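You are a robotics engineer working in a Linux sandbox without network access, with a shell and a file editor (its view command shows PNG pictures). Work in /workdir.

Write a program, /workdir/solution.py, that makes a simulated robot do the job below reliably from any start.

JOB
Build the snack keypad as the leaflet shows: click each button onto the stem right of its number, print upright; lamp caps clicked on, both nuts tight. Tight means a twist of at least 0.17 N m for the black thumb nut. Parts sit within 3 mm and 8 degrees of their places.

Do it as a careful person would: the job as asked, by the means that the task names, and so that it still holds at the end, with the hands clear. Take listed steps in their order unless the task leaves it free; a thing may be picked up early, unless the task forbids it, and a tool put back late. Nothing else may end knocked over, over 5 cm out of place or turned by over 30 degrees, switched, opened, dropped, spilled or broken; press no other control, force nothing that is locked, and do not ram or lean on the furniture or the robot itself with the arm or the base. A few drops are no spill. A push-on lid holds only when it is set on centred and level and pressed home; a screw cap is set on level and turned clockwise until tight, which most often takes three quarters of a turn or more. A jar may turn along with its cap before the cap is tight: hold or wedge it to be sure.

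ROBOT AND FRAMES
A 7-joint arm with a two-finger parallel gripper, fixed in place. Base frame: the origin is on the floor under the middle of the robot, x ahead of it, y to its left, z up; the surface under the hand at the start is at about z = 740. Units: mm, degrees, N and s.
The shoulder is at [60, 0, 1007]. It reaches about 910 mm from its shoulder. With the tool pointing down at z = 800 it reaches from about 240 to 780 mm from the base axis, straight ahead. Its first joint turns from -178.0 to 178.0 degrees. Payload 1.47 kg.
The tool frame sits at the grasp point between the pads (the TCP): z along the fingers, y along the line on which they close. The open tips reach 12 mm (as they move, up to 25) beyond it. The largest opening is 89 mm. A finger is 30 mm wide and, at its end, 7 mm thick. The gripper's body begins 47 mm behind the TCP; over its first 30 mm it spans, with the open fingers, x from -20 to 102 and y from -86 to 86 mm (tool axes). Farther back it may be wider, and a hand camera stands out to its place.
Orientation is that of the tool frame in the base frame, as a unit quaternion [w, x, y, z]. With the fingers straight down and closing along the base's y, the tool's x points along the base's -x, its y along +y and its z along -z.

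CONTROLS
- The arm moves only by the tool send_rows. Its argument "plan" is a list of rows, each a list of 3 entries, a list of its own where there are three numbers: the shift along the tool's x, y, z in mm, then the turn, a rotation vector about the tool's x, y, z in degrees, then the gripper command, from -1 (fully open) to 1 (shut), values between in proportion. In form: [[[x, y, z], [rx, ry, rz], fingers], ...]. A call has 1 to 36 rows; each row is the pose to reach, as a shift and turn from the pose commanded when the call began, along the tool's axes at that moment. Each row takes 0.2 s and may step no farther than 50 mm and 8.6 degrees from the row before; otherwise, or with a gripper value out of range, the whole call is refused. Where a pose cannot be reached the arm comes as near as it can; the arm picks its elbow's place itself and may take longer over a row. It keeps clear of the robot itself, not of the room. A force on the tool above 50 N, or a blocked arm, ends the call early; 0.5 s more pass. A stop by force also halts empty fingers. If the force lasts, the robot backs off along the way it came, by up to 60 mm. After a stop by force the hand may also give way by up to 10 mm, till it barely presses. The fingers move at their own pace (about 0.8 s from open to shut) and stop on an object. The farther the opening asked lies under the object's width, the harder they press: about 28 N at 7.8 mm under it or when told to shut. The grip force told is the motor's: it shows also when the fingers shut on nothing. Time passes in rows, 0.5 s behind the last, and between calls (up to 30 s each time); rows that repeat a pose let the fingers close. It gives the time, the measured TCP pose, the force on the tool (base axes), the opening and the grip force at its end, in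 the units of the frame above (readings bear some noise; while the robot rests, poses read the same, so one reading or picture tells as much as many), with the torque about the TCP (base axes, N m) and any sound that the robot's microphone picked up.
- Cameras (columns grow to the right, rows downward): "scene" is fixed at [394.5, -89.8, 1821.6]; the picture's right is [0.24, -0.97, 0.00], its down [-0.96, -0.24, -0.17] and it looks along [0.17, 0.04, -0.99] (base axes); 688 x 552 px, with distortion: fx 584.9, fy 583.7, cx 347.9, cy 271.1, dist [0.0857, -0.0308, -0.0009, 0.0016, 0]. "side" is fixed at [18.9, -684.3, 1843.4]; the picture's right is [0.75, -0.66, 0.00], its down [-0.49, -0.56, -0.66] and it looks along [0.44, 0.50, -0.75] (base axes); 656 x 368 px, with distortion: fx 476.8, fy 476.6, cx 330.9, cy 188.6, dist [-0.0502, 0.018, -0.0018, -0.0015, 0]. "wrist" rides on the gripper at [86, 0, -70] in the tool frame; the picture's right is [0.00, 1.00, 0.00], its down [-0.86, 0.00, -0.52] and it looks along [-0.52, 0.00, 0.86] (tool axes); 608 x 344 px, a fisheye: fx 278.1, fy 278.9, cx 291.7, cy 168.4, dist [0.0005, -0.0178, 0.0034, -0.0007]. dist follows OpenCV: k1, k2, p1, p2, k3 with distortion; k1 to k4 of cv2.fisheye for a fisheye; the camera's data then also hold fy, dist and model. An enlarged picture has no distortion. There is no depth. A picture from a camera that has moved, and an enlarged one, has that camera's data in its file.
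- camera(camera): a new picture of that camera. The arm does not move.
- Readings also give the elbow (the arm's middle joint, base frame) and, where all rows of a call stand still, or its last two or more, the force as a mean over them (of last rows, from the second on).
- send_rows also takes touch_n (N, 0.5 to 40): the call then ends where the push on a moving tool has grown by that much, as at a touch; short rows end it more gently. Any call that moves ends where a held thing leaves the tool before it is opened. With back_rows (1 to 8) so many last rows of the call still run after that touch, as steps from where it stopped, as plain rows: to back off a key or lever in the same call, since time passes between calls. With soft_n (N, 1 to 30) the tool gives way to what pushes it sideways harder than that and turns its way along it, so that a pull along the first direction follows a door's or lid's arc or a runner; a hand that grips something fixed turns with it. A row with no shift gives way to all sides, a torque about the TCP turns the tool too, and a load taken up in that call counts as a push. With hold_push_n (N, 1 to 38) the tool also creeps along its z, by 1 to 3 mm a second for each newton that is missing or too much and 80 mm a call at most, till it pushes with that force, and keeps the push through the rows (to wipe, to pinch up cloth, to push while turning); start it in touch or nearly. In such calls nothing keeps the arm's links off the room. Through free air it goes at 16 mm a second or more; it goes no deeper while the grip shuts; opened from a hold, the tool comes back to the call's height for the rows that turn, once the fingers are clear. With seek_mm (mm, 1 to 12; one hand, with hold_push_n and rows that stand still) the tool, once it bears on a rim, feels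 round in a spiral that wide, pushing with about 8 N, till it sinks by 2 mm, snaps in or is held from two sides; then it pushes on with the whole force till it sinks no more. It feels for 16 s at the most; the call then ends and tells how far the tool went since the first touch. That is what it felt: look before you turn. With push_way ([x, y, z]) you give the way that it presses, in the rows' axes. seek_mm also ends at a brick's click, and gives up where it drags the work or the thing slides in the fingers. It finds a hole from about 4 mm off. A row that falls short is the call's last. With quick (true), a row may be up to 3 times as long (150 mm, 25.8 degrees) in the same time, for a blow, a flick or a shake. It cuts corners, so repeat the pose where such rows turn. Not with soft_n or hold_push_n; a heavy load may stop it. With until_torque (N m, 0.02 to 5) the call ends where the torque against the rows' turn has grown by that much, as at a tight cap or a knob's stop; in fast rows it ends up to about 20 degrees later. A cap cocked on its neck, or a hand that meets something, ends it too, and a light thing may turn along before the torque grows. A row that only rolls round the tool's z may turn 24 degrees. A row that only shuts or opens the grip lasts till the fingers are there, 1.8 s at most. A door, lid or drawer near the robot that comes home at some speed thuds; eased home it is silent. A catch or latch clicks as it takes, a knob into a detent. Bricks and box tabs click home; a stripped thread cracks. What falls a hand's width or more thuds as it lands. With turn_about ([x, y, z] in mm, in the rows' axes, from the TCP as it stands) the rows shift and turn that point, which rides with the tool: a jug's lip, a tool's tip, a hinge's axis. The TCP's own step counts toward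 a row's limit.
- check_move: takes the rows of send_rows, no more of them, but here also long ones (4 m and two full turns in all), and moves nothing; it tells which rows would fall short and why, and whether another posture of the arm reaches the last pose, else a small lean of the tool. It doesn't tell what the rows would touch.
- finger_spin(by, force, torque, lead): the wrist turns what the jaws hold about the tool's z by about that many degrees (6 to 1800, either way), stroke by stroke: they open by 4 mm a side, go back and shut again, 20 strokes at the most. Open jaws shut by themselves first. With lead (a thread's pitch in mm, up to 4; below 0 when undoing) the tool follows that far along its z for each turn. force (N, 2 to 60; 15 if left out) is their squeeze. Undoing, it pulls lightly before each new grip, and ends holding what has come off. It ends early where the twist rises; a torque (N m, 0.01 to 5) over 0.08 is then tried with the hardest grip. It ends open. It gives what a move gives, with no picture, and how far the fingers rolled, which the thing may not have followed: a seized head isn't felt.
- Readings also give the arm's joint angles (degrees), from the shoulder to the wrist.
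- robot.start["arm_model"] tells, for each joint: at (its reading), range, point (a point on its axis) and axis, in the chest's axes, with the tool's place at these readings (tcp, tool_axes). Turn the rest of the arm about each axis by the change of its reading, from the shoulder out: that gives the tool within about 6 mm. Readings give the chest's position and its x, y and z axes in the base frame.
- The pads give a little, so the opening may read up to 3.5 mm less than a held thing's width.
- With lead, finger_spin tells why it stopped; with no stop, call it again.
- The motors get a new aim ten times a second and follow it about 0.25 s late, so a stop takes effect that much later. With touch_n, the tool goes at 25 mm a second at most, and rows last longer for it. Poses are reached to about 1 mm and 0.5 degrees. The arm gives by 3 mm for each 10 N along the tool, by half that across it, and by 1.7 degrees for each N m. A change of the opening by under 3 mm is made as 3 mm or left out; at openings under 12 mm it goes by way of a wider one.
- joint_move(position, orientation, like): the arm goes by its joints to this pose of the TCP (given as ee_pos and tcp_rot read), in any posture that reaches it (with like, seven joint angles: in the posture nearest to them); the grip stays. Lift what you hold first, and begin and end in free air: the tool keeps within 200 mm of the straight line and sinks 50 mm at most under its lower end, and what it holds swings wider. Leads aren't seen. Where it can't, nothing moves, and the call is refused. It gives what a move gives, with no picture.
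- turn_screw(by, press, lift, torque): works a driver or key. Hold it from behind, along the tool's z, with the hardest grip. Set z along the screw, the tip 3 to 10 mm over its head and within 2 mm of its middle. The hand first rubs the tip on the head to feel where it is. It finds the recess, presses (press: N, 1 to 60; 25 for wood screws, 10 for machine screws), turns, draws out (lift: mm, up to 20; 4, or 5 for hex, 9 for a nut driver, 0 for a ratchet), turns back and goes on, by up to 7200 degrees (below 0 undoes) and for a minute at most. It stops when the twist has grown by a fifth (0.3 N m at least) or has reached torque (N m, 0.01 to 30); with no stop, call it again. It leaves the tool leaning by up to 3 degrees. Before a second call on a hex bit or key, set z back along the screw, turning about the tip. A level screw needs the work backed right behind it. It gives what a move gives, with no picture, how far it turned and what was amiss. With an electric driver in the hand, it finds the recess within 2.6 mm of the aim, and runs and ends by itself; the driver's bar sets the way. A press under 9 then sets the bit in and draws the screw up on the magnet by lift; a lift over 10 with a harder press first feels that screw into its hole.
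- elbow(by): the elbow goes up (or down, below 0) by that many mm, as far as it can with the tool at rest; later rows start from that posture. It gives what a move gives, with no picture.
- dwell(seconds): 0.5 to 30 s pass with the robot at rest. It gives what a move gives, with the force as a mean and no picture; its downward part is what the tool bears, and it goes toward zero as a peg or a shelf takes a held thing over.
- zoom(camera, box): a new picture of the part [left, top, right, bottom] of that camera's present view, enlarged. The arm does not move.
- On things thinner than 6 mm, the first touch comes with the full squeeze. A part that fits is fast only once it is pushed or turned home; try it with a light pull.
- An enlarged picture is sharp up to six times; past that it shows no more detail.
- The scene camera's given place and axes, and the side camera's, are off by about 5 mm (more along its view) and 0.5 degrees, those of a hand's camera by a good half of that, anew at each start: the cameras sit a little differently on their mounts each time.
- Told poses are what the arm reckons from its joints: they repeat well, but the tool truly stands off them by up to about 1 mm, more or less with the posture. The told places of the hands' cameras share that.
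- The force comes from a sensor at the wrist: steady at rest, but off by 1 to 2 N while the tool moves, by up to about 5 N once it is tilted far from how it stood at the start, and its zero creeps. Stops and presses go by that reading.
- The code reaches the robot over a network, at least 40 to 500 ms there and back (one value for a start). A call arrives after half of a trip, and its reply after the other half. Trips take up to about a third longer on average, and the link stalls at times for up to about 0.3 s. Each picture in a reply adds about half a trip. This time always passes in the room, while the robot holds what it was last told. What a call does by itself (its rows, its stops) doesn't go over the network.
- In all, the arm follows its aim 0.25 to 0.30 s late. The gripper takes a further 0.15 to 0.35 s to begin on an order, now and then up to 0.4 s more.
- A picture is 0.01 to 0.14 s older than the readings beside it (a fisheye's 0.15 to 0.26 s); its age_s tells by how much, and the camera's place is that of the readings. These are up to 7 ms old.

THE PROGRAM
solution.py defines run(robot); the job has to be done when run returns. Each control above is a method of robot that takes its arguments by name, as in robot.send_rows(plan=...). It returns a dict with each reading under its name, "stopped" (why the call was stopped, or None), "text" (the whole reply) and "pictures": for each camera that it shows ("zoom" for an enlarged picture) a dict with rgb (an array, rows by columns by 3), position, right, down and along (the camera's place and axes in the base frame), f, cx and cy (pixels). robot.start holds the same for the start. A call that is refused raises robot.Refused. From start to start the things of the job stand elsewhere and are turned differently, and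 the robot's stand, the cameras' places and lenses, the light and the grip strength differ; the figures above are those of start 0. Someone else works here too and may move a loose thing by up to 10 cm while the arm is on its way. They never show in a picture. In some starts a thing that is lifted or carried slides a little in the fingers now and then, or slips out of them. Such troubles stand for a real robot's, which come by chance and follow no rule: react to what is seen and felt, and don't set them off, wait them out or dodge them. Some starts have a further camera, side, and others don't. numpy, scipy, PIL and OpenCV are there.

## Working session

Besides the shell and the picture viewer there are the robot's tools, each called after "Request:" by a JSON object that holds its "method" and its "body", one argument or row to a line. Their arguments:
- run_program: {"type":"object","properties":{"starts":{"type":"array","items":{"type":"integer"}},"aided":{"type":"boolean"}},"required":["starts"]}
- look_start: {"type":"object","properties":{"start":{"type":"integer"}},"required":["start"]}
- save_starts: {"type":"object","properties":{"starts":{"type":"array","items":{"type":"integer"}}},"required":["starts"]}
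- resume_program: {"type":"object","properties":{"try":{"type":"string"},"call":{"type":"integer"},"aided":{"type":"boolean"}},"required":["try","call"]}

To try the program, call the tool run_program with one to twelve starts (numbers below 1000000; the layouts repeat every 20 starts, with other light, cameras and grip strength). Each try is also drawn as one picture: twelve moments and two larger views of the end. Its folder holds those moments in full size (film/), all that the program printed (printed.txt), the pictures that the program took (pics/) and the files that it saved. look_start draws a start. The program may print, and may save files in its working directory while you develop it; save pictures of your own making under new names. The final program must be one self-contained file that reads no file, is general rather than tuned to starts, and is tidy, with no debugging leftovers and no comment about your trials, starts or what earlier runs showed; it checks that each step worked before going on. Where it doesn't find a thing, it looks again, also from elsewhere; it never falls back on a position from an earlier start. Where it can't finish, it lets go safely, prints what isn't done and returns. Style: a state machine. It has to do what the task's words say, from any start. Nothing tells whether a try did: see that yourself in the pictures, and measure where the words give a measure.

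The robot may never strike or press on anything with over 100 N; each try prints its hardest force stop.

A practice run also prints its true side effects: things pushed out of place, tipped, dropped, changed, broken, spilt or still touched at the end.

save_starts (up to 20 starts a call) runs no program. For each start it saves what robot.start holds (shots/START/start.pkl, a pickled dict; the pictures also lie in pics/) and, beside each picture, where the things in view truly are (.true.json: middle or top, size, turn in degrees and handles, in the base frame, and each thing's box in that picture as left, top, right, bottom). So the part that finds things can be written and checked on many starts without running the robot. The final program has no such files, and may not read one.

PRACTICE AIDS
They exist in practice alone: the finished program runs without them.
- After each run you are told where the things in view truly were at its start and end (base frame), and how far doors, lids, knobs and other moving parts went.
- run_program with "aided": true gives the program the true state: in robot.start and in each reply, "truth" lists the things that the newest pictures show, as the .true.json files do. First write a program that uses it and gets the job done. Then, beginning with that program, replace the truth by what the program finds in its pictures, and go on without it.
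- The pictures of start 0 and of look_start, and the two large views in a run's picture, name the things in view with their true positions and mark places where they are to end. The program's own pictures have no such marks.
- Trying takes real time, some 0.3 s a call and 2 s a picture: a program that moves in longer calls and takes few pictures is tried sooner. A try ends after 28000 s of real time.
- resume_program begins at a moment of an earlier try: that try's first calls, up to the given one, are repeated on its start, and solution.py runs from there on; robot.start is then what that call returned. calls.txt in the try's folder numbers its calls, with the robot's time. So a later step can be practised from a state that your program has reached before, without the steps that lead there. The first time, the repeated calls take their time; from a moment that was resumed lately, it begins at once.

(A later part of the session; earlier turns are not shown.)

Request:
{"method": "run_program", "body": {
  "starts": [103,104,105,108,112,117],
  "aided": true
}}

```text
start 103: the program ran to its end; ended at 176 s after 110 calls; force stops 0; side effects: none; picture: runs/018_start103/film.png
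truly, at the start (base frame, mm): face plate middle [655.0, 115.0, 772.0], turned -90.0 degrees; number button middle [629.0, -394.0, 757.0], turned -115.0 degrees; number button middle [685.0, -501.0, 757.0], turned 92.0 degrees; number button middle [453.0, -405.0, 751.0], turned 88.0 degrees; number button middle [453.0, -490.0, 749.0], turned 7.0 degrees; number button middle [519.0, -451.0, 757.0], turned -99.0 degrees; number button middle [577.0, -345.0, 757.0], turned -75.0 degrees; number button middle [576.0, -446.0, 757.0], turned -99.0 degrees; number button middle [578.0, -500.0, 757.0], turned -108.0 degrees; number button middle [503.0, -315.0, 757.0], turned -145.0 degrees; number button middle [630.0, -451.0, 757.0], turned -93.0 degrees; number button middle [578.0, -399.0, 757.0], turned -75.0 degrees; number button middle [630.0, -325.0, 757.0], turned -28.0 degrees; cancel button middle [485.0, 36.0, 757.0], turned 10.0 degrees; red lamp cap middle [532.0, -22.0, 755.0], turned 121.0 degrees; green lamp cap middle [535.0, 35.0, 755.0], turned 74.0 degrees
truly, at the end (base frame, mm): face plate middle [655.0, 115.0, 772.0], turned -90.0 degrees; number button middle [629.0, -394.0, 757.0], turned -115.0 degrees; number button middle [685.0, -501.0, 757.0], turned 92.0 degrees; number button middle [453.0, -405.0, 751.0], turned 88.0 degrees; number button middle [453.0, -490.0, 749.0], turned 7.0 degrees; number button middle [519.0, -451.0, 757.0], turned -99.0 degrees; number button middle [577.0, -345.0, 757.0], turned -75.0 degrees; number button middle [576.0, -446.0, 757.0], turned -99.0 degrees; number button middle [578.0, -500.0, 757.0], turned -108.0 degrees; number button middle [503.0, -315.0, 757.0], turned -145.0 degrees; number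 button middle [630.0, -451.0, 757.0], turned -93.0 degrees; number button middle [578.0, -399.0, 757.0], turned -75.0 degrees; number button middle [630.0, -325.0, 757.0], turned -28.0 degrees; cancel button middle [485.0, 36.0, 757.0], turned 10.0 degrees; red lamp cap middle [532.0, -22.0, 755.0], turned 121.0 degrees; green lamp cap middle [535.0, 35.0, 755.0], turned 74.0 degrees
all 22 t=32
   locate yellow button 12 [ 630.9 -324.9  757.3] lean0.0 yaw62 ax-113 match 0.83 2
examine [['red cap']] call 28 t=43
   locate white button 6 [ 578.1 -344.6  757.3] lean0.0 yaw15 ax-38 match 0.87 2
examine [['red cap']] call 34 t=55
   locate yellow button 11 [ 579.  -398.9  757.3] lean0.0 yaw15 ax-176 match 0.86 2
examine [['red cap']] call 39 t=64
   locate blue button 1 [ 630.3 -394.   757.3] lean0.0 yaw-25 ax-94 match 0.93 2
examine [['red cap']] call 44 t=74
   locate yellow button 10 [ 631.4 -451.1  757.3] lean0.0 yaw-3 ax-8 match 0.86 2
examine [['red cap']] call 49 t=83
   locate white button 7 [ 577.4 -446.3  757.3] lean0.0 yaw-9 ax-40 match 0.88 2
examine [['red cap']] call 54 t=93
   locate white button 5 [ 520.5 -450.6  757.3] lean0.0 yaw-10 ax-34 match 0.88 2
examine [['red cap']] call 59 t=103
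   locate white button 8 [ 579.3 -499.2  757.3] lean0.0 yaw-18 ax-42 match 0.84 2
examine [['red cap']] call 64 t=113
   locate blue button 2 [ 686.3 -500.6  757.3] lean0.0 yaw-179 ax-0 match 0.95 2
examine [['red cap']] call 69 t=120
   locate yellow button 9 [ 504.  -314.4  757.3] lean0.0 yaw-56 ax141 match 0.92 2
   fit note_mat_edge mat [ 0.57  0.   -0.  ] [ 0. -0. -0.] score 0.78 None
examine [['red cap']] call 74 t=126
   locate blue button 3 [ 454.1 -405.1  750.8] lean90.0 yaw-92 ax178 match 0.75 3
   fit note_mat_edge mat [-0.17 -0.    0.  ] [-0.  0.  0.] score 0.82 None
examine [['red cap']] call 81 t=137
   locate blue button 4 [ 454.2 -489.9  749.3] lean0.0 yaw98 ax-36 match 0.72 2
   fit note_mat_edge mat [0.05 0.   0.  ] [-0.  0.  0.] score 0.76 None
examine [['red cap']] call 86 t=144
   locate black nut None [ 443.3 -140.4  748.4] lean0.0 yaw-0 ax53 match 0.84 2
examine [['red cap']] call 91 t=150
   locate red cap None [533.2 -21.9 755.3] lean90.0 yaw31 ax121 match 0.75 3
examine [['red cap']] call 98 t=161
   locate green cap None [535.4  35.4 755.3] lean90.0 yaw-19 ax71 match 0.72 3
examine [['red cap']] call 105 t=170
   locate red button C [486.2  36.4 757.3] lean0.0 yaw99 ax45 match 0.93 2
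   fit note_mat_edge mat [-0.1 -0.  -0. ] [-0. -0.  0.] score 0.73 None
PARTS [('12', 0), ('11', 0), ('3', 90), ('9', 0), ('C', 0), ('redcap', 90), ('greencap', 90), ('10', 0), ('1', 0), ('blacknut', 0), ('8', 0), ('blacknut', 0), ('2', 0), ('7', 0), ('5', 0), ('6', 0), ('4', 0)]
END ['red cap', 'green cap', 'C', '1', '2', '3', '4', '5', '6', '7', '8', '9', '10', '11', '12', 'plate', 'left nut', 'right nut'] calls 110 cpu 25 t 175.9

start 104: the program ran to its end; ended at 169 s after 109 calls; force stops 0; side effects: none; picture: runs/018_start104/film.png
truly, at the start (base frame, mm): face plate middle [655.0, 215.0, 772.0], turned -90.0 degrees; number button middle [629.0, -294.0, 757.0], turned -115.0 degrees; number button middle [660.0, -422.0, 757.0], turned 92.0 degrees; number button middle [520.0, -295.0, 757.0], turned -93.0 degrees; number button middle [522.0, -404.0, 757.0], turned -105.0 degrees; number button middle [519.0, -351.0, 757.0], turned -99.0 degrees; number button middle [577.0, -245.0, 757.0], turned -75.0 degrees; number button middle [576.0, -346.0, 757.0], turned -99.0 degrees; number button middle [578.0, -400.0, 757.0], turned -108.0 degrees; number button middle [440.0, -177.0, 749.0], turned -170.0 degrees; number button middle [630.0, -351.0, 757.0], turned -93.0 degrees; number button middle [578.0, -299.0, 757.0], turned -75.0 degrees; number button middle [633.0, -242.0, 757.0], turned -103.0 degrees; cancel button middle [454.0, 93.0, 751.0], turned -92.0 degrees; red lamp cap middle [553.0, 173.0, 755.0], turned 143.0 degrees; green lamp cap middle [557.0, 205.0, 755.0], turned -5.0 degrees
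truly, at the end (base frame, mm): face plate middle [655.0, 215.0, 772.0], turned -90.0 degrees; number button middle [629.0, -294.0, 757.0], turned -115.0 degrees; number button middle [660.0, -422.0, 757.0], turned 92.0 degrees; number button middle [520.0, -295.0, 757.0], turned -93.0 degrees; number button middle [522.0, -404.0, 757.0], turned -105.0 degrees; number button middle [519.0, -351.0, 757.0], turned -99.0 degrees; number button middle [577.0, -245.0, 757.0], turned -75.0 degrees; number button middle [576.0, -346.0, 757.0], turned -99.0 degrees; number button middle [578.0, -400.0, 757.0], turned -108.0 degrees; number button middle [440.0, -177.0, 749.0], turned -170.0 degrees; number button middle [630.0, -351.0, 757.0], turned -93.0 degrees; number button middle [578.0, -299.0, 757.0], turned -75.0 degrees; number button middle [633.0, -242.0, 757.0], turned -103.0 degrees; cancel button middle [454.0, 93.0, 751.0], turned -92.0 degrees; red lamp cap middle [553.0, 173.0, 755.0], turned 143.0 degrees; green lamp cap middle [557.0, 205.0, 755.0], turned -5.0 degrees
.0, 9.0, 153.0, 5.0, -2.0]] {'wrist': array([ 0.05, -0.02]), 'scene': array([ 0.05, -0.01])}
examine [['red cap']] call 17 t=20
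   locate black nut None [ 754.8 -130.8  756.6] lean0.0 yaw0 ax137 match 0.82 2
examine [['red cap']] call 22 t=31
   locate yellow button 12 [ 633.2 -243.   757.5] lean0.0 yaw-13 ax16 match 0.88 2
examine [['red cap']] call 28 t=42
   locate white button 6 [ 577.1 -245.7  757.5] lean0.0 yaw15 ax-49 match 0.92 2
examine [['red cap']] call 33 t=49
   locate yellow button 11 [ 578.  -300.1  757.5] lean0.0 yaw15 ax-10 match 0.92 2
examine [['red cap']] call 38 t=55
   locate white button 7 [ 576.2 -347.4  757.5] lean0.0 yaw-9 ax-49 match 0.86 2
examine [['red cap']] call 43 t=63
   locate white button 5 [ 519.  -351.9  757.5] lean0.0 yaw-10 ax-58 match 0.93 2
examine [['red cap']] call 48 t=71
   locate blue button 3 [ 519.4 -296.2  757.5] lean0.0 yaw-3 ax4 match 0.98 2
examine [['red cap']] call 53 t=77
   locate blue button 4 [ 522.1 -404.5  757.5] lean0.0 yaw-15 ax-70 match 0.95 2
examine [['red cap']] call 58 t=84
   locate white button 8 [ 578.  -400.7  757.5] lean0.0 yaw-18 ax-57 match 0.84 2
examine [['red cap']] call 63 t=94
   locate yellow button 10 [ 630.  -352.2  757.5] lean0.0 yaw-3 ax10 match 0.86 2
examine [['red cap']] call 68 t=103
   locate blue button 1 [ 629.1 -295.   757.5] lean0.0 yaw-25 ax-78 match 0.95 2
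examine [['red cap']] call 73 t=113
   locate blue button 2 [ 659.5 -423.   757.5] lean0.0 yaw-179 ax-45 match 0.98 2
examine [['red cap']] call 78 t=122
   locate yellow button 9 [ 439.5 -177.7  749.5] lean0.0 yaw-79 ax40 match 1.00 2
examine [['red cap']] call 83 t=130
   locate red button C [454.3  92.2 751. ] lean90.0 yaw88 ax178 match 0.89 3
   fit note_mat_edge mat [-0.43 -0.    0.  ] [0. 0. 0.] score 0.66 None
examine [['red cap']] call 90 t=144
   locate red cap None [553.6 171.7 755.5] lean90.0 yaw32 ax122 match 0.73 3
examine [['red cap']] call 97 t=153
   locate green cap None [557.1 204.  755.5] lean90.0 yaw174 ax-3 match 0.78 3
examine [['red cap']] call 104 t=162
   locate black nut None [435.2 268.1 748.6] lean0.0 yaw0 ax57 match 0.84 2
PARTS [('9', 0), ('C', 90), ('12', 0), ('redcap', 90), ('greencap', 90), ('2', 0), ('5', 0), ('blacknut', 0), ('8', 0), ('blacknut', 0), ('7', 0), ('6', 0), ('4', 0), ('1', 0), ('3', 0), ('11', 0), ('10', 0)]
END ['red cap', 'green cap', 'C', '1', '2', '3', '4', '5', '6', '7', '8', '9', '10', '11', '12', 'plate', 'left nut', 'right nut'] calls 109 cpu 26 t 168.5

start 105: the program ran to its end; ended at 164 s after 106 calls; force stops 0; side effects: none; picture: runs/018_start105/film.png
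truly, at the start (base frame, mm): face plate middle [655.0, 215.0, 772.0], turned -90.0 degrees; number button middle [629.0, -294.0, 757.0], turned -115.0 degrees; number button middle [628.0, -445.0, 757.0], turned -84.0 degrees; number button middle [464.0, -286.0, 753.0], turned 23.0 degrees; number button middle [359.0, -392.0, 749.0], turned 43.0 degrees; number button middle [452.0, -363.0, 751.0], turned -86.0 degrees; number button middle [577.0, -245.0, 757.0], turned -75.0 degrees; number button middle [576.0, -346.0, 757.0], turned -99.0 degrees; number button middle [578.0, -400.0, 757.0], turned -108.0 degrees; number button middle [377.0, -144.0, 749.0], turned 23.0 degrees; number button middle [625.0, -362.0, 757.0], turned 138.0 degrees; number button middle [578.0, -299.0, 757.0], turned -75.0 degrees; number button middle [660.0, -249.0, 757.0], turned 14.0 degrees; cancel button middle [528.0, 82.0, 757.0], turned 28.0 degrees; red lamp cap middle [412.0, 44.0, 747.0], turned 178.0 degrees; green lamp cap middle [404.0, 119.0, 747.0], turned -136.0 degrees
truly, at the end (base frame, mm): face plate middle [655.0, 215.0, 772.0], turned -90.0 degrees; number button middle [629.0, -294.0, 757.0], turned -115.0 degrees; number button middle [628.0, -445.0, 757.0], turned -84.0 degrees; number button middle [397.0, -244.0, 749.0], turned 36.0 degrees; number button middle [359.0, -392.0, 749.0], turned 43.0 degrees; number button middle [452.0, -363.0, 751.0], turned -86.0 degrees; number button middle [577.0, -245.0, 757.0], turned -75.0 degrees; number button middle [576.0, -346.0, 757.0], turned -99.0 degrees; number button middle [578.0, -400.0, 757.0], turned -108.0 degrees; number button middle [377.0, -144.0, 749.0], turned 23.0 degrees; number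 button middle [625.0, -362.0, 757.0], turned 138.0 degrees; number button middle [578.0, -299.0, 757.0], turned -75.0 degrees; number button middle [660.0, -249.0, 757.0], turned 14.0 degrees; cancel button middle [528.0, 82.0, 757.0], turned 28.0 degrees; red lamp cap middle [412.0, 44.0, 747.0], turned 178.0 degrees; green lamp cap middle [404.0, 119.0, 747.0], turned -136.0 degrees
, 8.0, 152.0, 5.0, -2.0]] {'wrist': array([-0.01, -0.  ]), 'scene': array([ 0.02, -0.01])}
examine [['red cap']] call 17 t=21
   locate red button C [528.9  81.7 757.9] lean0.0 yaw118 ax80 match 1.02 2
examine [['red cap']] call 22 t=30
   locate red cap None [413.2  43.9 747.9] lean90.0 yaw177 ax178 match 0.75 2
examine [['red cap']] call 27 t=37
   locate green cap None [405.2 119.4 747.9] lean90.0 yaw-46 ax-136 match 0.80 3
examine [['red cap']] call 34 t=50
   locate black nut None [506.2 292.2 757. ] lean0.0 yaw-0 ax37 match 0.85 2
examine [['red cap']] call 39 t=55
   locate yellow button 9 [ 377.9 -144.3  749.9] lean0.0 yaw114 ax65 match 1.02 2
examine [['red cap']] call 44 t=63
   locate blue button 3 [ 464.6 -286.3  753.6] lean26.1 yaw108 ax-180 match 0.02 2
examine [['red cap']] call 49 t=69
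   locate white button 5 [ 452.7 -363.2  751.4] lean90.0 yaw94 ax-176 match 0.84 3
   fit note_mat_edge mat [ 2.37 -0.01  0.  ] [-0.  0.  0.] score 0.66 None
examine [['red cap']] call 56 t=80
   locate blue button 4 [ 360.  -392.5  749.9] lean0.0 yaw133 ax-15 match 0.80 2
examine [['red cap']] call 61 t=87
   locate white button 8 [ 578.9 -400.   757.9] lean0.0 yaw-18 ax-39 match 0.83 2
examine [['red cap']] call 66 t=94
   locate white button 7 [ 577.1 -346.8  757.9] lean0.0 yaw-9 ax-43 match 0.87 2
examine [['red cap']] call 71 t=103
   locate yellow button 11 [ 578.9 -299.5  757.9] lean0.0 yaw14 ax19 match 0.90 2
examine [['red cap']] call 76 t=111
   locate blue button 1 [ 630.1 -294.5  757.9] lean0.0 yaw-25 ax-81 match 0.99 2
examine [['red cap']] call 81 t=119
   locate yellow button 12 [ 660.8 -249.2  757.9] lean0.0 yaw103 ax-13 match 0.85 2
examine [['red cap']] call 86 t=129
   locate white button 6 [ 578.  -245.2  757.9] lean0.0 yaw15 ax-31 match 0.92 2
examine [['red cap']] call 91 t=136
   locate yellow button 10 [ 625.9 -362.4  757.9] lean0.0 yaw-132 ax-29 match 0.88 2
examine [['red cap']] call 96 t=144
   locate blue button 2 [ 628.7 -445.3  757.9] lean0.0 yaw6 ax-22 match 0.99 2
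examine [['red cap']] call 101 t=154
   locate black nut None [ 735.9 -242.   757. ] lean0.0 yaw-0 ax12 match 0.82 2
PARTS [('9', 0), ('11', 0), ('12', 0), ('greencap', 90), ('C', 0), ('10', 0), ('redcap', 90), ('blacknut', 0), ('8', 0), ('7', 0), ('6', 0), ('5', 90), ('blacknut', 0), ('1', 0), ('2', 0), ('4', 0)]
END ['red cap', 'green cap', 'C', '1', '2', '3', '4', '5', '6', '7', '8', '9', '10', '11', '12', 'plate', 'left nut', 'right nut'] calls 106 cpu 25 t 164.0

start 108: the program ran to its end; ended at 159 s after 106 calls; force stops 0; side effects: none; picture: runs/018_start108/film.png
truly, at the start (base frame, mm): face plate middle [655.0, 365.0, 772.0], turned -90.0 degrees; number button middle [631.0, -153.0, 757.0], turned 58.0 degrees; number button middle [651.0, -288.0, 757.0], turned -115.0 degrees; number button middle [520.0, -145.0, 757.0], turned -93.0 degrees; number button middle [430.0, -262.0, 749.0], turned -87.0 degrees; number button middle [488.0, -195.0, 757.0], turned 159.0 degrees; number button middle [577.0, -95.0, 757.0], turned -75.0 degrees; number button middle [576.0, -196.0, 757.0], turned -99.0 degrees; number button middle [580.0, -272.0, 757.0], turned -162.0 degrees; number button middle [511.0, -68.0, 757.0], turned 77.0 degrees; number button middle [657.0, -208.0, 757.0], turned 39.0 degrees; number button middle [578.0, -149.0, 757.0], turned -75.0 degrees; number button middle [706.0, -79.0, 757.0], turned 62.0 degrees; cancel button middle [544.0, 235.0, 757.0], turned 157.0 degrees; red lamp cap middle [458.0, 165.0, 747.0], turned -169.0 degrees; green lamp cap middle [555.0, 364.0, 755.0], turned 32.0 degrees
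truly, at the end (base frame, mm): face plate middle [655.0, 365.0, 772.0], turned -90.0 degrees; number button middle [631.0, -153.0, 757.0], turned 58.0 degrees; number button middle [651.0, -288.0, 757.0], turned -115.0 degrees; number button middle [520.0, -145.0, 757.0], turned -93.0 degrees; number button middle [430.0, -262.0, 749.0], turned -87.0 degrees; number button middle [488.0, -195.0, 757.0], turned 159.0 degrees; number button middle [577.0, -95.0, 757.0], turned -75.0 degrees; number button middle [576.0, -196.0, 757.0], turned -99.0 degrees; number button middle [580.0, -272.0, 757.0], turned -162.0 degrees; number button middle [511.0, -68.0, 757.0], turned 77.0 degrees; number button middle [657.0, -208.0, 757.0], turned 39.0 degrees; number button middle [578.0, -149.0, 757.0], turned -75.0 degrees; number button middle [706.0, -79.0, 757.0], turned 62.0 degrees; cancel button middle [544.0, 235.0, 757.0], turned 157.0 degrees; red lamp cap middle [458.0, 165.0, 747.0], turned -169.0 degrees; green lamp cap middle [555.0, 364.0, 755.0], turned 32.0 degrees
ate black nut None [739.9  -6.8 757.5] lean0.0 yaw-0 ax41 match 0.81 2
examine [['red cap']] call 22 t=33
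   locate yellow button 12 [706.6 -78.7 758.4] lean0.0 yaw152 ax66 match 0.85 2
examine [['red cap']] call 27 t=42
   locate blue button 1 [ 632.1 -152.7  758.4] lean0.0 yaw148 ax7 match 0.94 2
examine [['red cap']] call 32 t=51
   locate yellow button 11 [ 579.1 -149.3  758.4] lean0.0 yaw15 ax-2 match 0.88 2
examine [['red cap']] call 37 t=58
   locate white button 7 [ 577.5 -196.3  758.4] lean0.0 yaw-9 ax-67 match 0.92 2
examine [['red cap']] call 42 t=64
   locate white button 8 [ 580.8 -271.9  758.4] lean0.0 yaw-72 ax-64 match 0.85 2
examine [['red cap']] call 47 t=71
   locate blue button 2 [ 652.  -287.9  758.4] lean0.0 yaw-25 ax20 match 0.96 2
examine [['red cap']] call 52 t=80
   locate yellow button 10 [ 657.9 -207.7  758.4] lean0.0 yaw129 ax20 match 0.88 2
examine [['red cap']] call 57 t=90
   locate white button 6 [578.  -94.9 758.4] lean0.0 yaw15 ax-62 match 0.91 2
examine [['red cap']] call 62 t=98
   locate yellow button 9 [511.8 -67.9 758.4] lean0.0 yaw167 ax20 match 0.89 2
examine [['red cap']] call 67 t=105
   locate blue button 3 [ 520.7 -145.2  758.4] lean0.0 yaw-3 ax79 match 0.95 2
examine [['red cap']] call 72 t=111
   locate white button 5 [ 488.9 -195.1  758.4] lean0.0 yaw-111 ax-44 match 0.92 2
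   fit note_mat_edge mat [ 1.09  0.   -0.  ] [ 0. -0.  0.] score 0.50 None
examine [['red cap']] call 77 t=117
   locate blue button 4 [ 431.  -261.8  750.4] lean0.0 yaw3 ax-3 match 0.80 2
examine [['red cap']] call 82 t=123
   locate red cap None [458.3 165.6 748.4] lean90.0 yaw13 ax-77 match 0.62 3
   fit note_mat_edge mat [1.82 0.01 0.  ] [0. 0. 0.] score 0.57 None
examine [['red cap']] call 89 t=134
   locate red button C [544.7 235.3 758.4] lean0.0 yaw-113 ax131 match 0.94 2
examine [['red cap']] call 94 t=140
   locate green cap None [555.5 364.1 756.4] lean90.0 yaw-65 ax25 match 0.76 3
examine [['red cap']] call 101 t=151
   locate black nut None [466.6 403.1 754. ] lean28.2 yaw-0 ax180 match 0.81 2
   fit note_mat_edge mat [ 0.71  0.   -0.  ] [-0. -0. -0.] score 0.47 None
PARTS [('12', 0), ('11', 0), ('10', 0), ('9', 0), ('C', 0), ('greencap', 90), ('1', 0), ('2', 0), ('redcap', 90), ('3', 0), ('5', 0), ('8', 0), ('7', 0), ('6', 0), ('blacknut', 0), ('blacknut', 28), ('4', 0)]
END ['red cap', 'green cap', 'C', '1', '2', '3', '4', '5', '6', '7', '8', '9', '10', '11', '12', 'plate', 'left nut', 'right nut'] calls 106 cpu 26 t 159.1

start 112: the program ran to its end; ended at 174 s after 107 calls; force stops 0; side effects: none; picture: runs/018_start112/film.png
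truly, at the start (base frame, mm): face plate middle [655.0, 215.0, 772.0], turned -90.0 degrees; number button middle [629.0, -294.0, 757.0], turned -115.0 degrees; number button middle [633.0, -404.0, 757.0], turned -90.0 degrees; number button middle [324.0, -241.0, 749.0], turned -148.0 degrees; number button middle [522.0, -388.0, 757.0], turned -163.0 degrees; number button middle [410.0, -251.0, 749.0], turned -33.0 degrees; number button middle [577.0, -245.0, 757.0], turned -75.0 degrees; number button middle [576.0, -346.0, 757.0], turned -99.0 degrees; number button middle [586.0, -389.0, 757.0], turned 37.0 degrees; number button middle [420.0, -179.0, 749.0], turned -125.0 degrees; number button middle [630.0, -351.0, 757.0], turned -93.0 degrees; number button middle [578.0, -299.0, 757.0], turned -75.0 degrees; number button middle [653.0, -218.0, 757.0], turned -166.0 degrees; cancel button middle [510.0, 76.0, 757.0], turned 58.0 degrees; red lamp cap middle [403.0, -22.0, 747.0], turned -39.0 degrees; green lamp cap middle [434.0, 154.0, 747.0], turned 23.0 degrees
truly, at the end (base frame, mm): face plate middle [655.0, 215.0, 772.0], turned -90.0 degrees; number button middle [629.0, -294.0, 757.0], turned -115.0 degrees; number button middle [633.0, -404.0, 757.0], turned -90.0 degrees; number button middle [324.0, -241.0, 749.0], turned -148.0 degrees; number button middle [522.0, -388.0, 757.0], turned -163.0 degrees; number button middle [410.0, -251.0, 749.0], turned -33.0 degrees; number button middle [577.0, -245.0, 757.0], turned -75.0 degrees; number button middle [576.0, -346.0, 757.0], turned -99.0 degrees; number button middle [586.0, -389.0, 757.0], turned 37.0 degrees; number button middle [420.0, -179.0, 749.0], turned -125.0 degrees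; number button middle [630.0, -351.0, 757.0], turned -93.0 degrees; number button middle [578.0, -299.0, 757.0], turned -75.0 degrees; number button middle [653.0, -218.0, 757.0], turned -166.0 degrees; cancel button middle [510.0, 76.0, 757.0], turned 58.0 degrees; red lamp cap middle [403.0, -22.0, 747.0], turned -39.0 degrees; green lamp cap middle [434.0, 154.0, 747.0], turned 23.0 degrees
, 109.0, 5.0, -1.0]] {'wrist': array([0.01, 0.01]), 'scene': array([-0.04, -0.01])}
examine [['red cap']] call 17 t=22
   locate red button C [510.9  75.6 757.6] lean0.0 yaw148 ax32 match 0.95 2
examine [['red cap']] call 22 t=30
   locate green cap None [435.2 153.5 747.6] lean90.0 yaw-65 ax25 match 0.73 3
examine [['red cap']] call 29 t=41
   locate black nut None [452.5 283.5 751.9] lean90.0 yaw-174 ax-178 match 0.81 3
   fit note_mat_edge mat [ 0.35 -0.    0.  ] [ 0.  0. -0.] score 0.73 None
examine [['red cap']] call 36 t=53
   locate red cap None [403.6 -22.8 747.6] lean90.0 yaw49 ax-41 match 0.68 2
examine [['red cap']] call 41 t=64
   locate yellow button 9 [ 420.5 -179.6  749.6] lean0.0 yaw-35 ax-0 match 0.98 2
examine [['red cap']] call 46 t=70
   locate white button 5 [ 410.6 -252.   749.6] lean0.0 yaw57 ax-22 match 0.90 2
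examine [['red cap']] call 51 t=76
   locate blue button 3 [ 324.4 -241.4  749.6] lean0.0 yaw-58 ax-13 match 0.81 2
examine [['red cap']] call 56 t=83
   locate blue button 4 [ 522.6 -388.7  757.6] lean0.0 yaw-74 ax-67 match 0.91 2
examine [['red cap']] call 61 t=91
   locate white button 8 [ 587.  -389.8  757.6] lean0.0 yaw126 ax-15 match 0.84 2
examine [['red cap']] call 66 t=101
   locate white button 7 [ 577.1 -347.1  757.6] lean0.0 yaw-9 ax-49 match 0.87 2
examine [['red cap']] call 71 t=111
   locate yellow button 11 [ 579.1 -300.1  757.6] lean0.0 yaw15 ax3 match 0.86 2
examine [['red cap']] call 76 t=119
   locate blue button 1 [ 630.2 -295.2  757.6] lean0.0 yaw-25 ax-15 match 0.94 2
examine [['red cap']] call 81 t=127
   locate yellow button 10 [ 631.3 -352.1  757.6] lean0.0 yaw-3 ax-11 match 0.81 2
examine [['red cap']] call 86 t=137
   locate blue button 2 [ 633.8 -404.7  757.6] lean0.0 yaw-1 ax-17 match 0.94 2
examine [['red cap']] call 91 t=147
   locate white button 6 [ 577.7 -245.8  757.6] lean0.0 yaw15 ax-33 match 0.91 2
examine [['red cap']] call 96 t=155
   locate yellow button 12 [ 654.1 -218.6  757.6] lean0.0 yaw-76 ax60 match 0.83 2
examine [['red cap']] call 102 t=164
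   locate black nut None [ 726.9 -221.7  756.7] lean0.0 yaw-0 ax-91 match 0.84 2
PARTS [('9', 0), ('11', 0), ('12', 0), ('10', 0), ('C', 0), ('greencap', 90), ('redcap', 90), ('1', 0), ('2', 0), ('4', 0), ('7', 0), ('blacknut', 0), ('8', 0), ('6', 0), ('5', 0), ('blacknut', 90), ('3', 0)]
END ['red cap', 'green cap', 'C', '1', '2', '3', '4', '5', '6', '7', '8', '9', '10', '11', '12', 'plate', 'left nut', 'right nut'] calls 107 cpu 25 t 173.8

start 117: the program ran to its end; ended at 163 s after 108 calls; force stops 0; side effects: none; picture: runs/018_start117/film.png
truly, at the start (base frame, mm): face plate middle [705.0, 165.0, 772.0], turned -90.0 degrees; number button middle [679.0, -344.0, 757.0], turned -115.0 degrees; number button middle [683.0, -454.0, 757.0], turned -90.0 degrees; number button middle [556.0, -331.0, 757.0], turned 20.0 degrees; number button middle [400.0, -430.0, 749.0], turned 26.0 degrees; number button middle [446.0, -362.0, 749.0], turned -22.0 degrees; number button middle [627.0, -295.0, 757.0], turned -75.0 degrees; number button middle [626.0, -396.0, 757.0], turned -99.0 degrees; number button middle [628.0, -450.0, 757.0], turned -108.0 degrees; number button middle [443.0, -230.0, 749.0], turned -22.0 degrees; number button middle [680.0, -401.0, 757.0], turned -93.0 degrees; number button middle [628.0, -349.0, 757.0], turned -75.0 degrees; number button middle [683.0, -292.0, 757.0], turned -103.0 degrees; cancel button middle [571.0, 144.0, 757.0], turned -17.0 degrees; red lamp cap middle [597.0, 42.0, 755.0], turned -59.0 degrees; green lamp cap middle [405.0, 33.0, 747.0], turned 108.0 degrees
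truly, at the end (base frame, mm): face plate middle [705.0, 165.0, 772.0], turned -90.0 degrees; number button middle [679.0, -344.0, 757.0], turned -115.0 degrees; number button middle [683.0, -454.0, 757.0], turned -90.0 degrees; number button middle [556.0, -331.0, 757.0], turned 20.0 degrees; number button middle [400.0, -430.0, 749.0], turned 26.0 degrees; number button middle [446.0, -362.0, 749.0], turned -22.0 degrees; number button middle [627.0, -295.0, 757.0], turned -75.0 degrees; number button middle [626.0, -396.0, 757.0], turned -99.0 degrees; number button middle [628.0, -450.0, 757.0], turned -108.0 degrees; number button middle [443.0, -230.0, 749.0], turned -22.0 degrees; number button middle [680.0, -401.0, 757.0], turned -93.0 degrees; number button middle [628.0, -349.0, 757.0], turned -75.0 degrees; number button middle [683.0, -292.0, 757.0], turned -103.0 degrees; cancel button middle [571.0, 144.0, 757.0], turned -17.0 degrees; red lamp cap middle [597.0, 42.0, 755.0], turned -59.0 degrees; green lamp cap middle [405.0, 33.0, 747.0], turned 108.0 degrees
lutter [[695.0, 465.0, 810.0, 67.0, 150.0, 5.0, -2.0], [670.0, -675.0, 810.0, 52.0, 101.0, 5.0, -2.0]] {'wrist': array([ 0.12, -0.01]), 'scene': array([0.01, 0.  ])}
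examine [['red cap']] call 17 t=19
   locate black nut None [ 802.8 -201.   756.9] lean0.0 yaw-0 ax-44 match 0.79 2
examine [['red cap']] call 23 t=31
   locate yellow button 12 [ 683.9 -292.1  757.8] lean0.0 yaw-13 ax-96 match 0.73 2
examine [['red cap']] call 29 t=42
   locate blue button 1 [ 679.8 -343.9  757.8] lean0.0 yaw-25 ax-67 match 0.84 2
examine [['red cap']] call 34 t=51
   locate yellow button 11 [ 628.8 -349.   757.8] lean0.0 yaw15 ax-33 match 0.77 2
examine [['red cap']] call 39 t=61
   locate white button 6 [ 627.8 -294.3  757.8] lean0.0 yaw16 ax-39 match 0.80 2
examine [['red cap']] call 44 t=70
   locate blue button 3 [ 557.1 -330.9  757.8] lean0.0 yaw110 ax-71 match 0.91 2
examine [['red cap']] call 49 t=78
   locate white button 7 [ 626.9 -396.4  757.8] lean0.0 yaw-9 ax-53 match 0.80 2
examine [['red cap']] call 54 t=86
   locate yellow button 10 [ 681.1 -400.8  757.8] lean0.0 yaw-3 ax-60 match 0.75 2
examine [['red cap']] call 59 t=95
   locate blue button 2 [ 684.2 -452.8  757.8] lean0.0 yaw-0 ax-61 match 0.93 2
examine [['red cap']] call 64 t=104
   locate white button 8 [ 629.2 -449.4  757.8] lean0.0 yaw-18 ax-51 match 0.76 2
examine [['red cap']] call 69 t=113
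   locate white button 5 [ 446.7 -361.9  749.8] lean0.0 yaw68 ax-39 match 0.87 2
examine [['red cap']] call 74 t=120
   locate blue button 4 [ 400.  -430.4  749.8] lean0.0 yaw116 ax5 match 0.69 2
examine [['red cap']] call 79 t=126
   locate yellow button 9 [ 444.  -229.4  749.8] lean0.0 yaw68 ax64 match 0.91 2
examine [['red cap']] call 84 t=131
   locate green cap None [405.8  32.8 747.8] lean90.0 yaw18 ax108 match 0.73 3
examine [['red cap']] call 91 t=143
   locate red cap None [597.   42.7 755.8] lean90.0 yaw31 ax-59 match 0.72 3
examine [['red cap']] call 98 t=151
   locate red button C [571.1 144.6 757.8] lean0.0 yaw74 ax41 match 0.80 2
examine [['red cap']] call 103 t=157
   locate black nut None [463.2 265.3 748.9] lean0.0 yaw-0 ax71 match 0.83 2
PARTS [('9', 0), ('12', 0), ('11', 0), ('10', 0), ('C', 0), ('redcap', 90), ('greencap', 90), ('1', 0), ('2', 0), ('3', 0), ('7', 0), ('8', 0), ('blacknut', 0), ('6', 0), ('5', 0), ('blacknut', 0), ('4', 0)]
END ['red cap', 'green cap', 'C', '1', '2', '3', '4', '5', '6', '7', '8', '9', '10', '11', '12', 'plate', 'left nut', 'right nut'] calls 108 cpu 25 t 162.6
```

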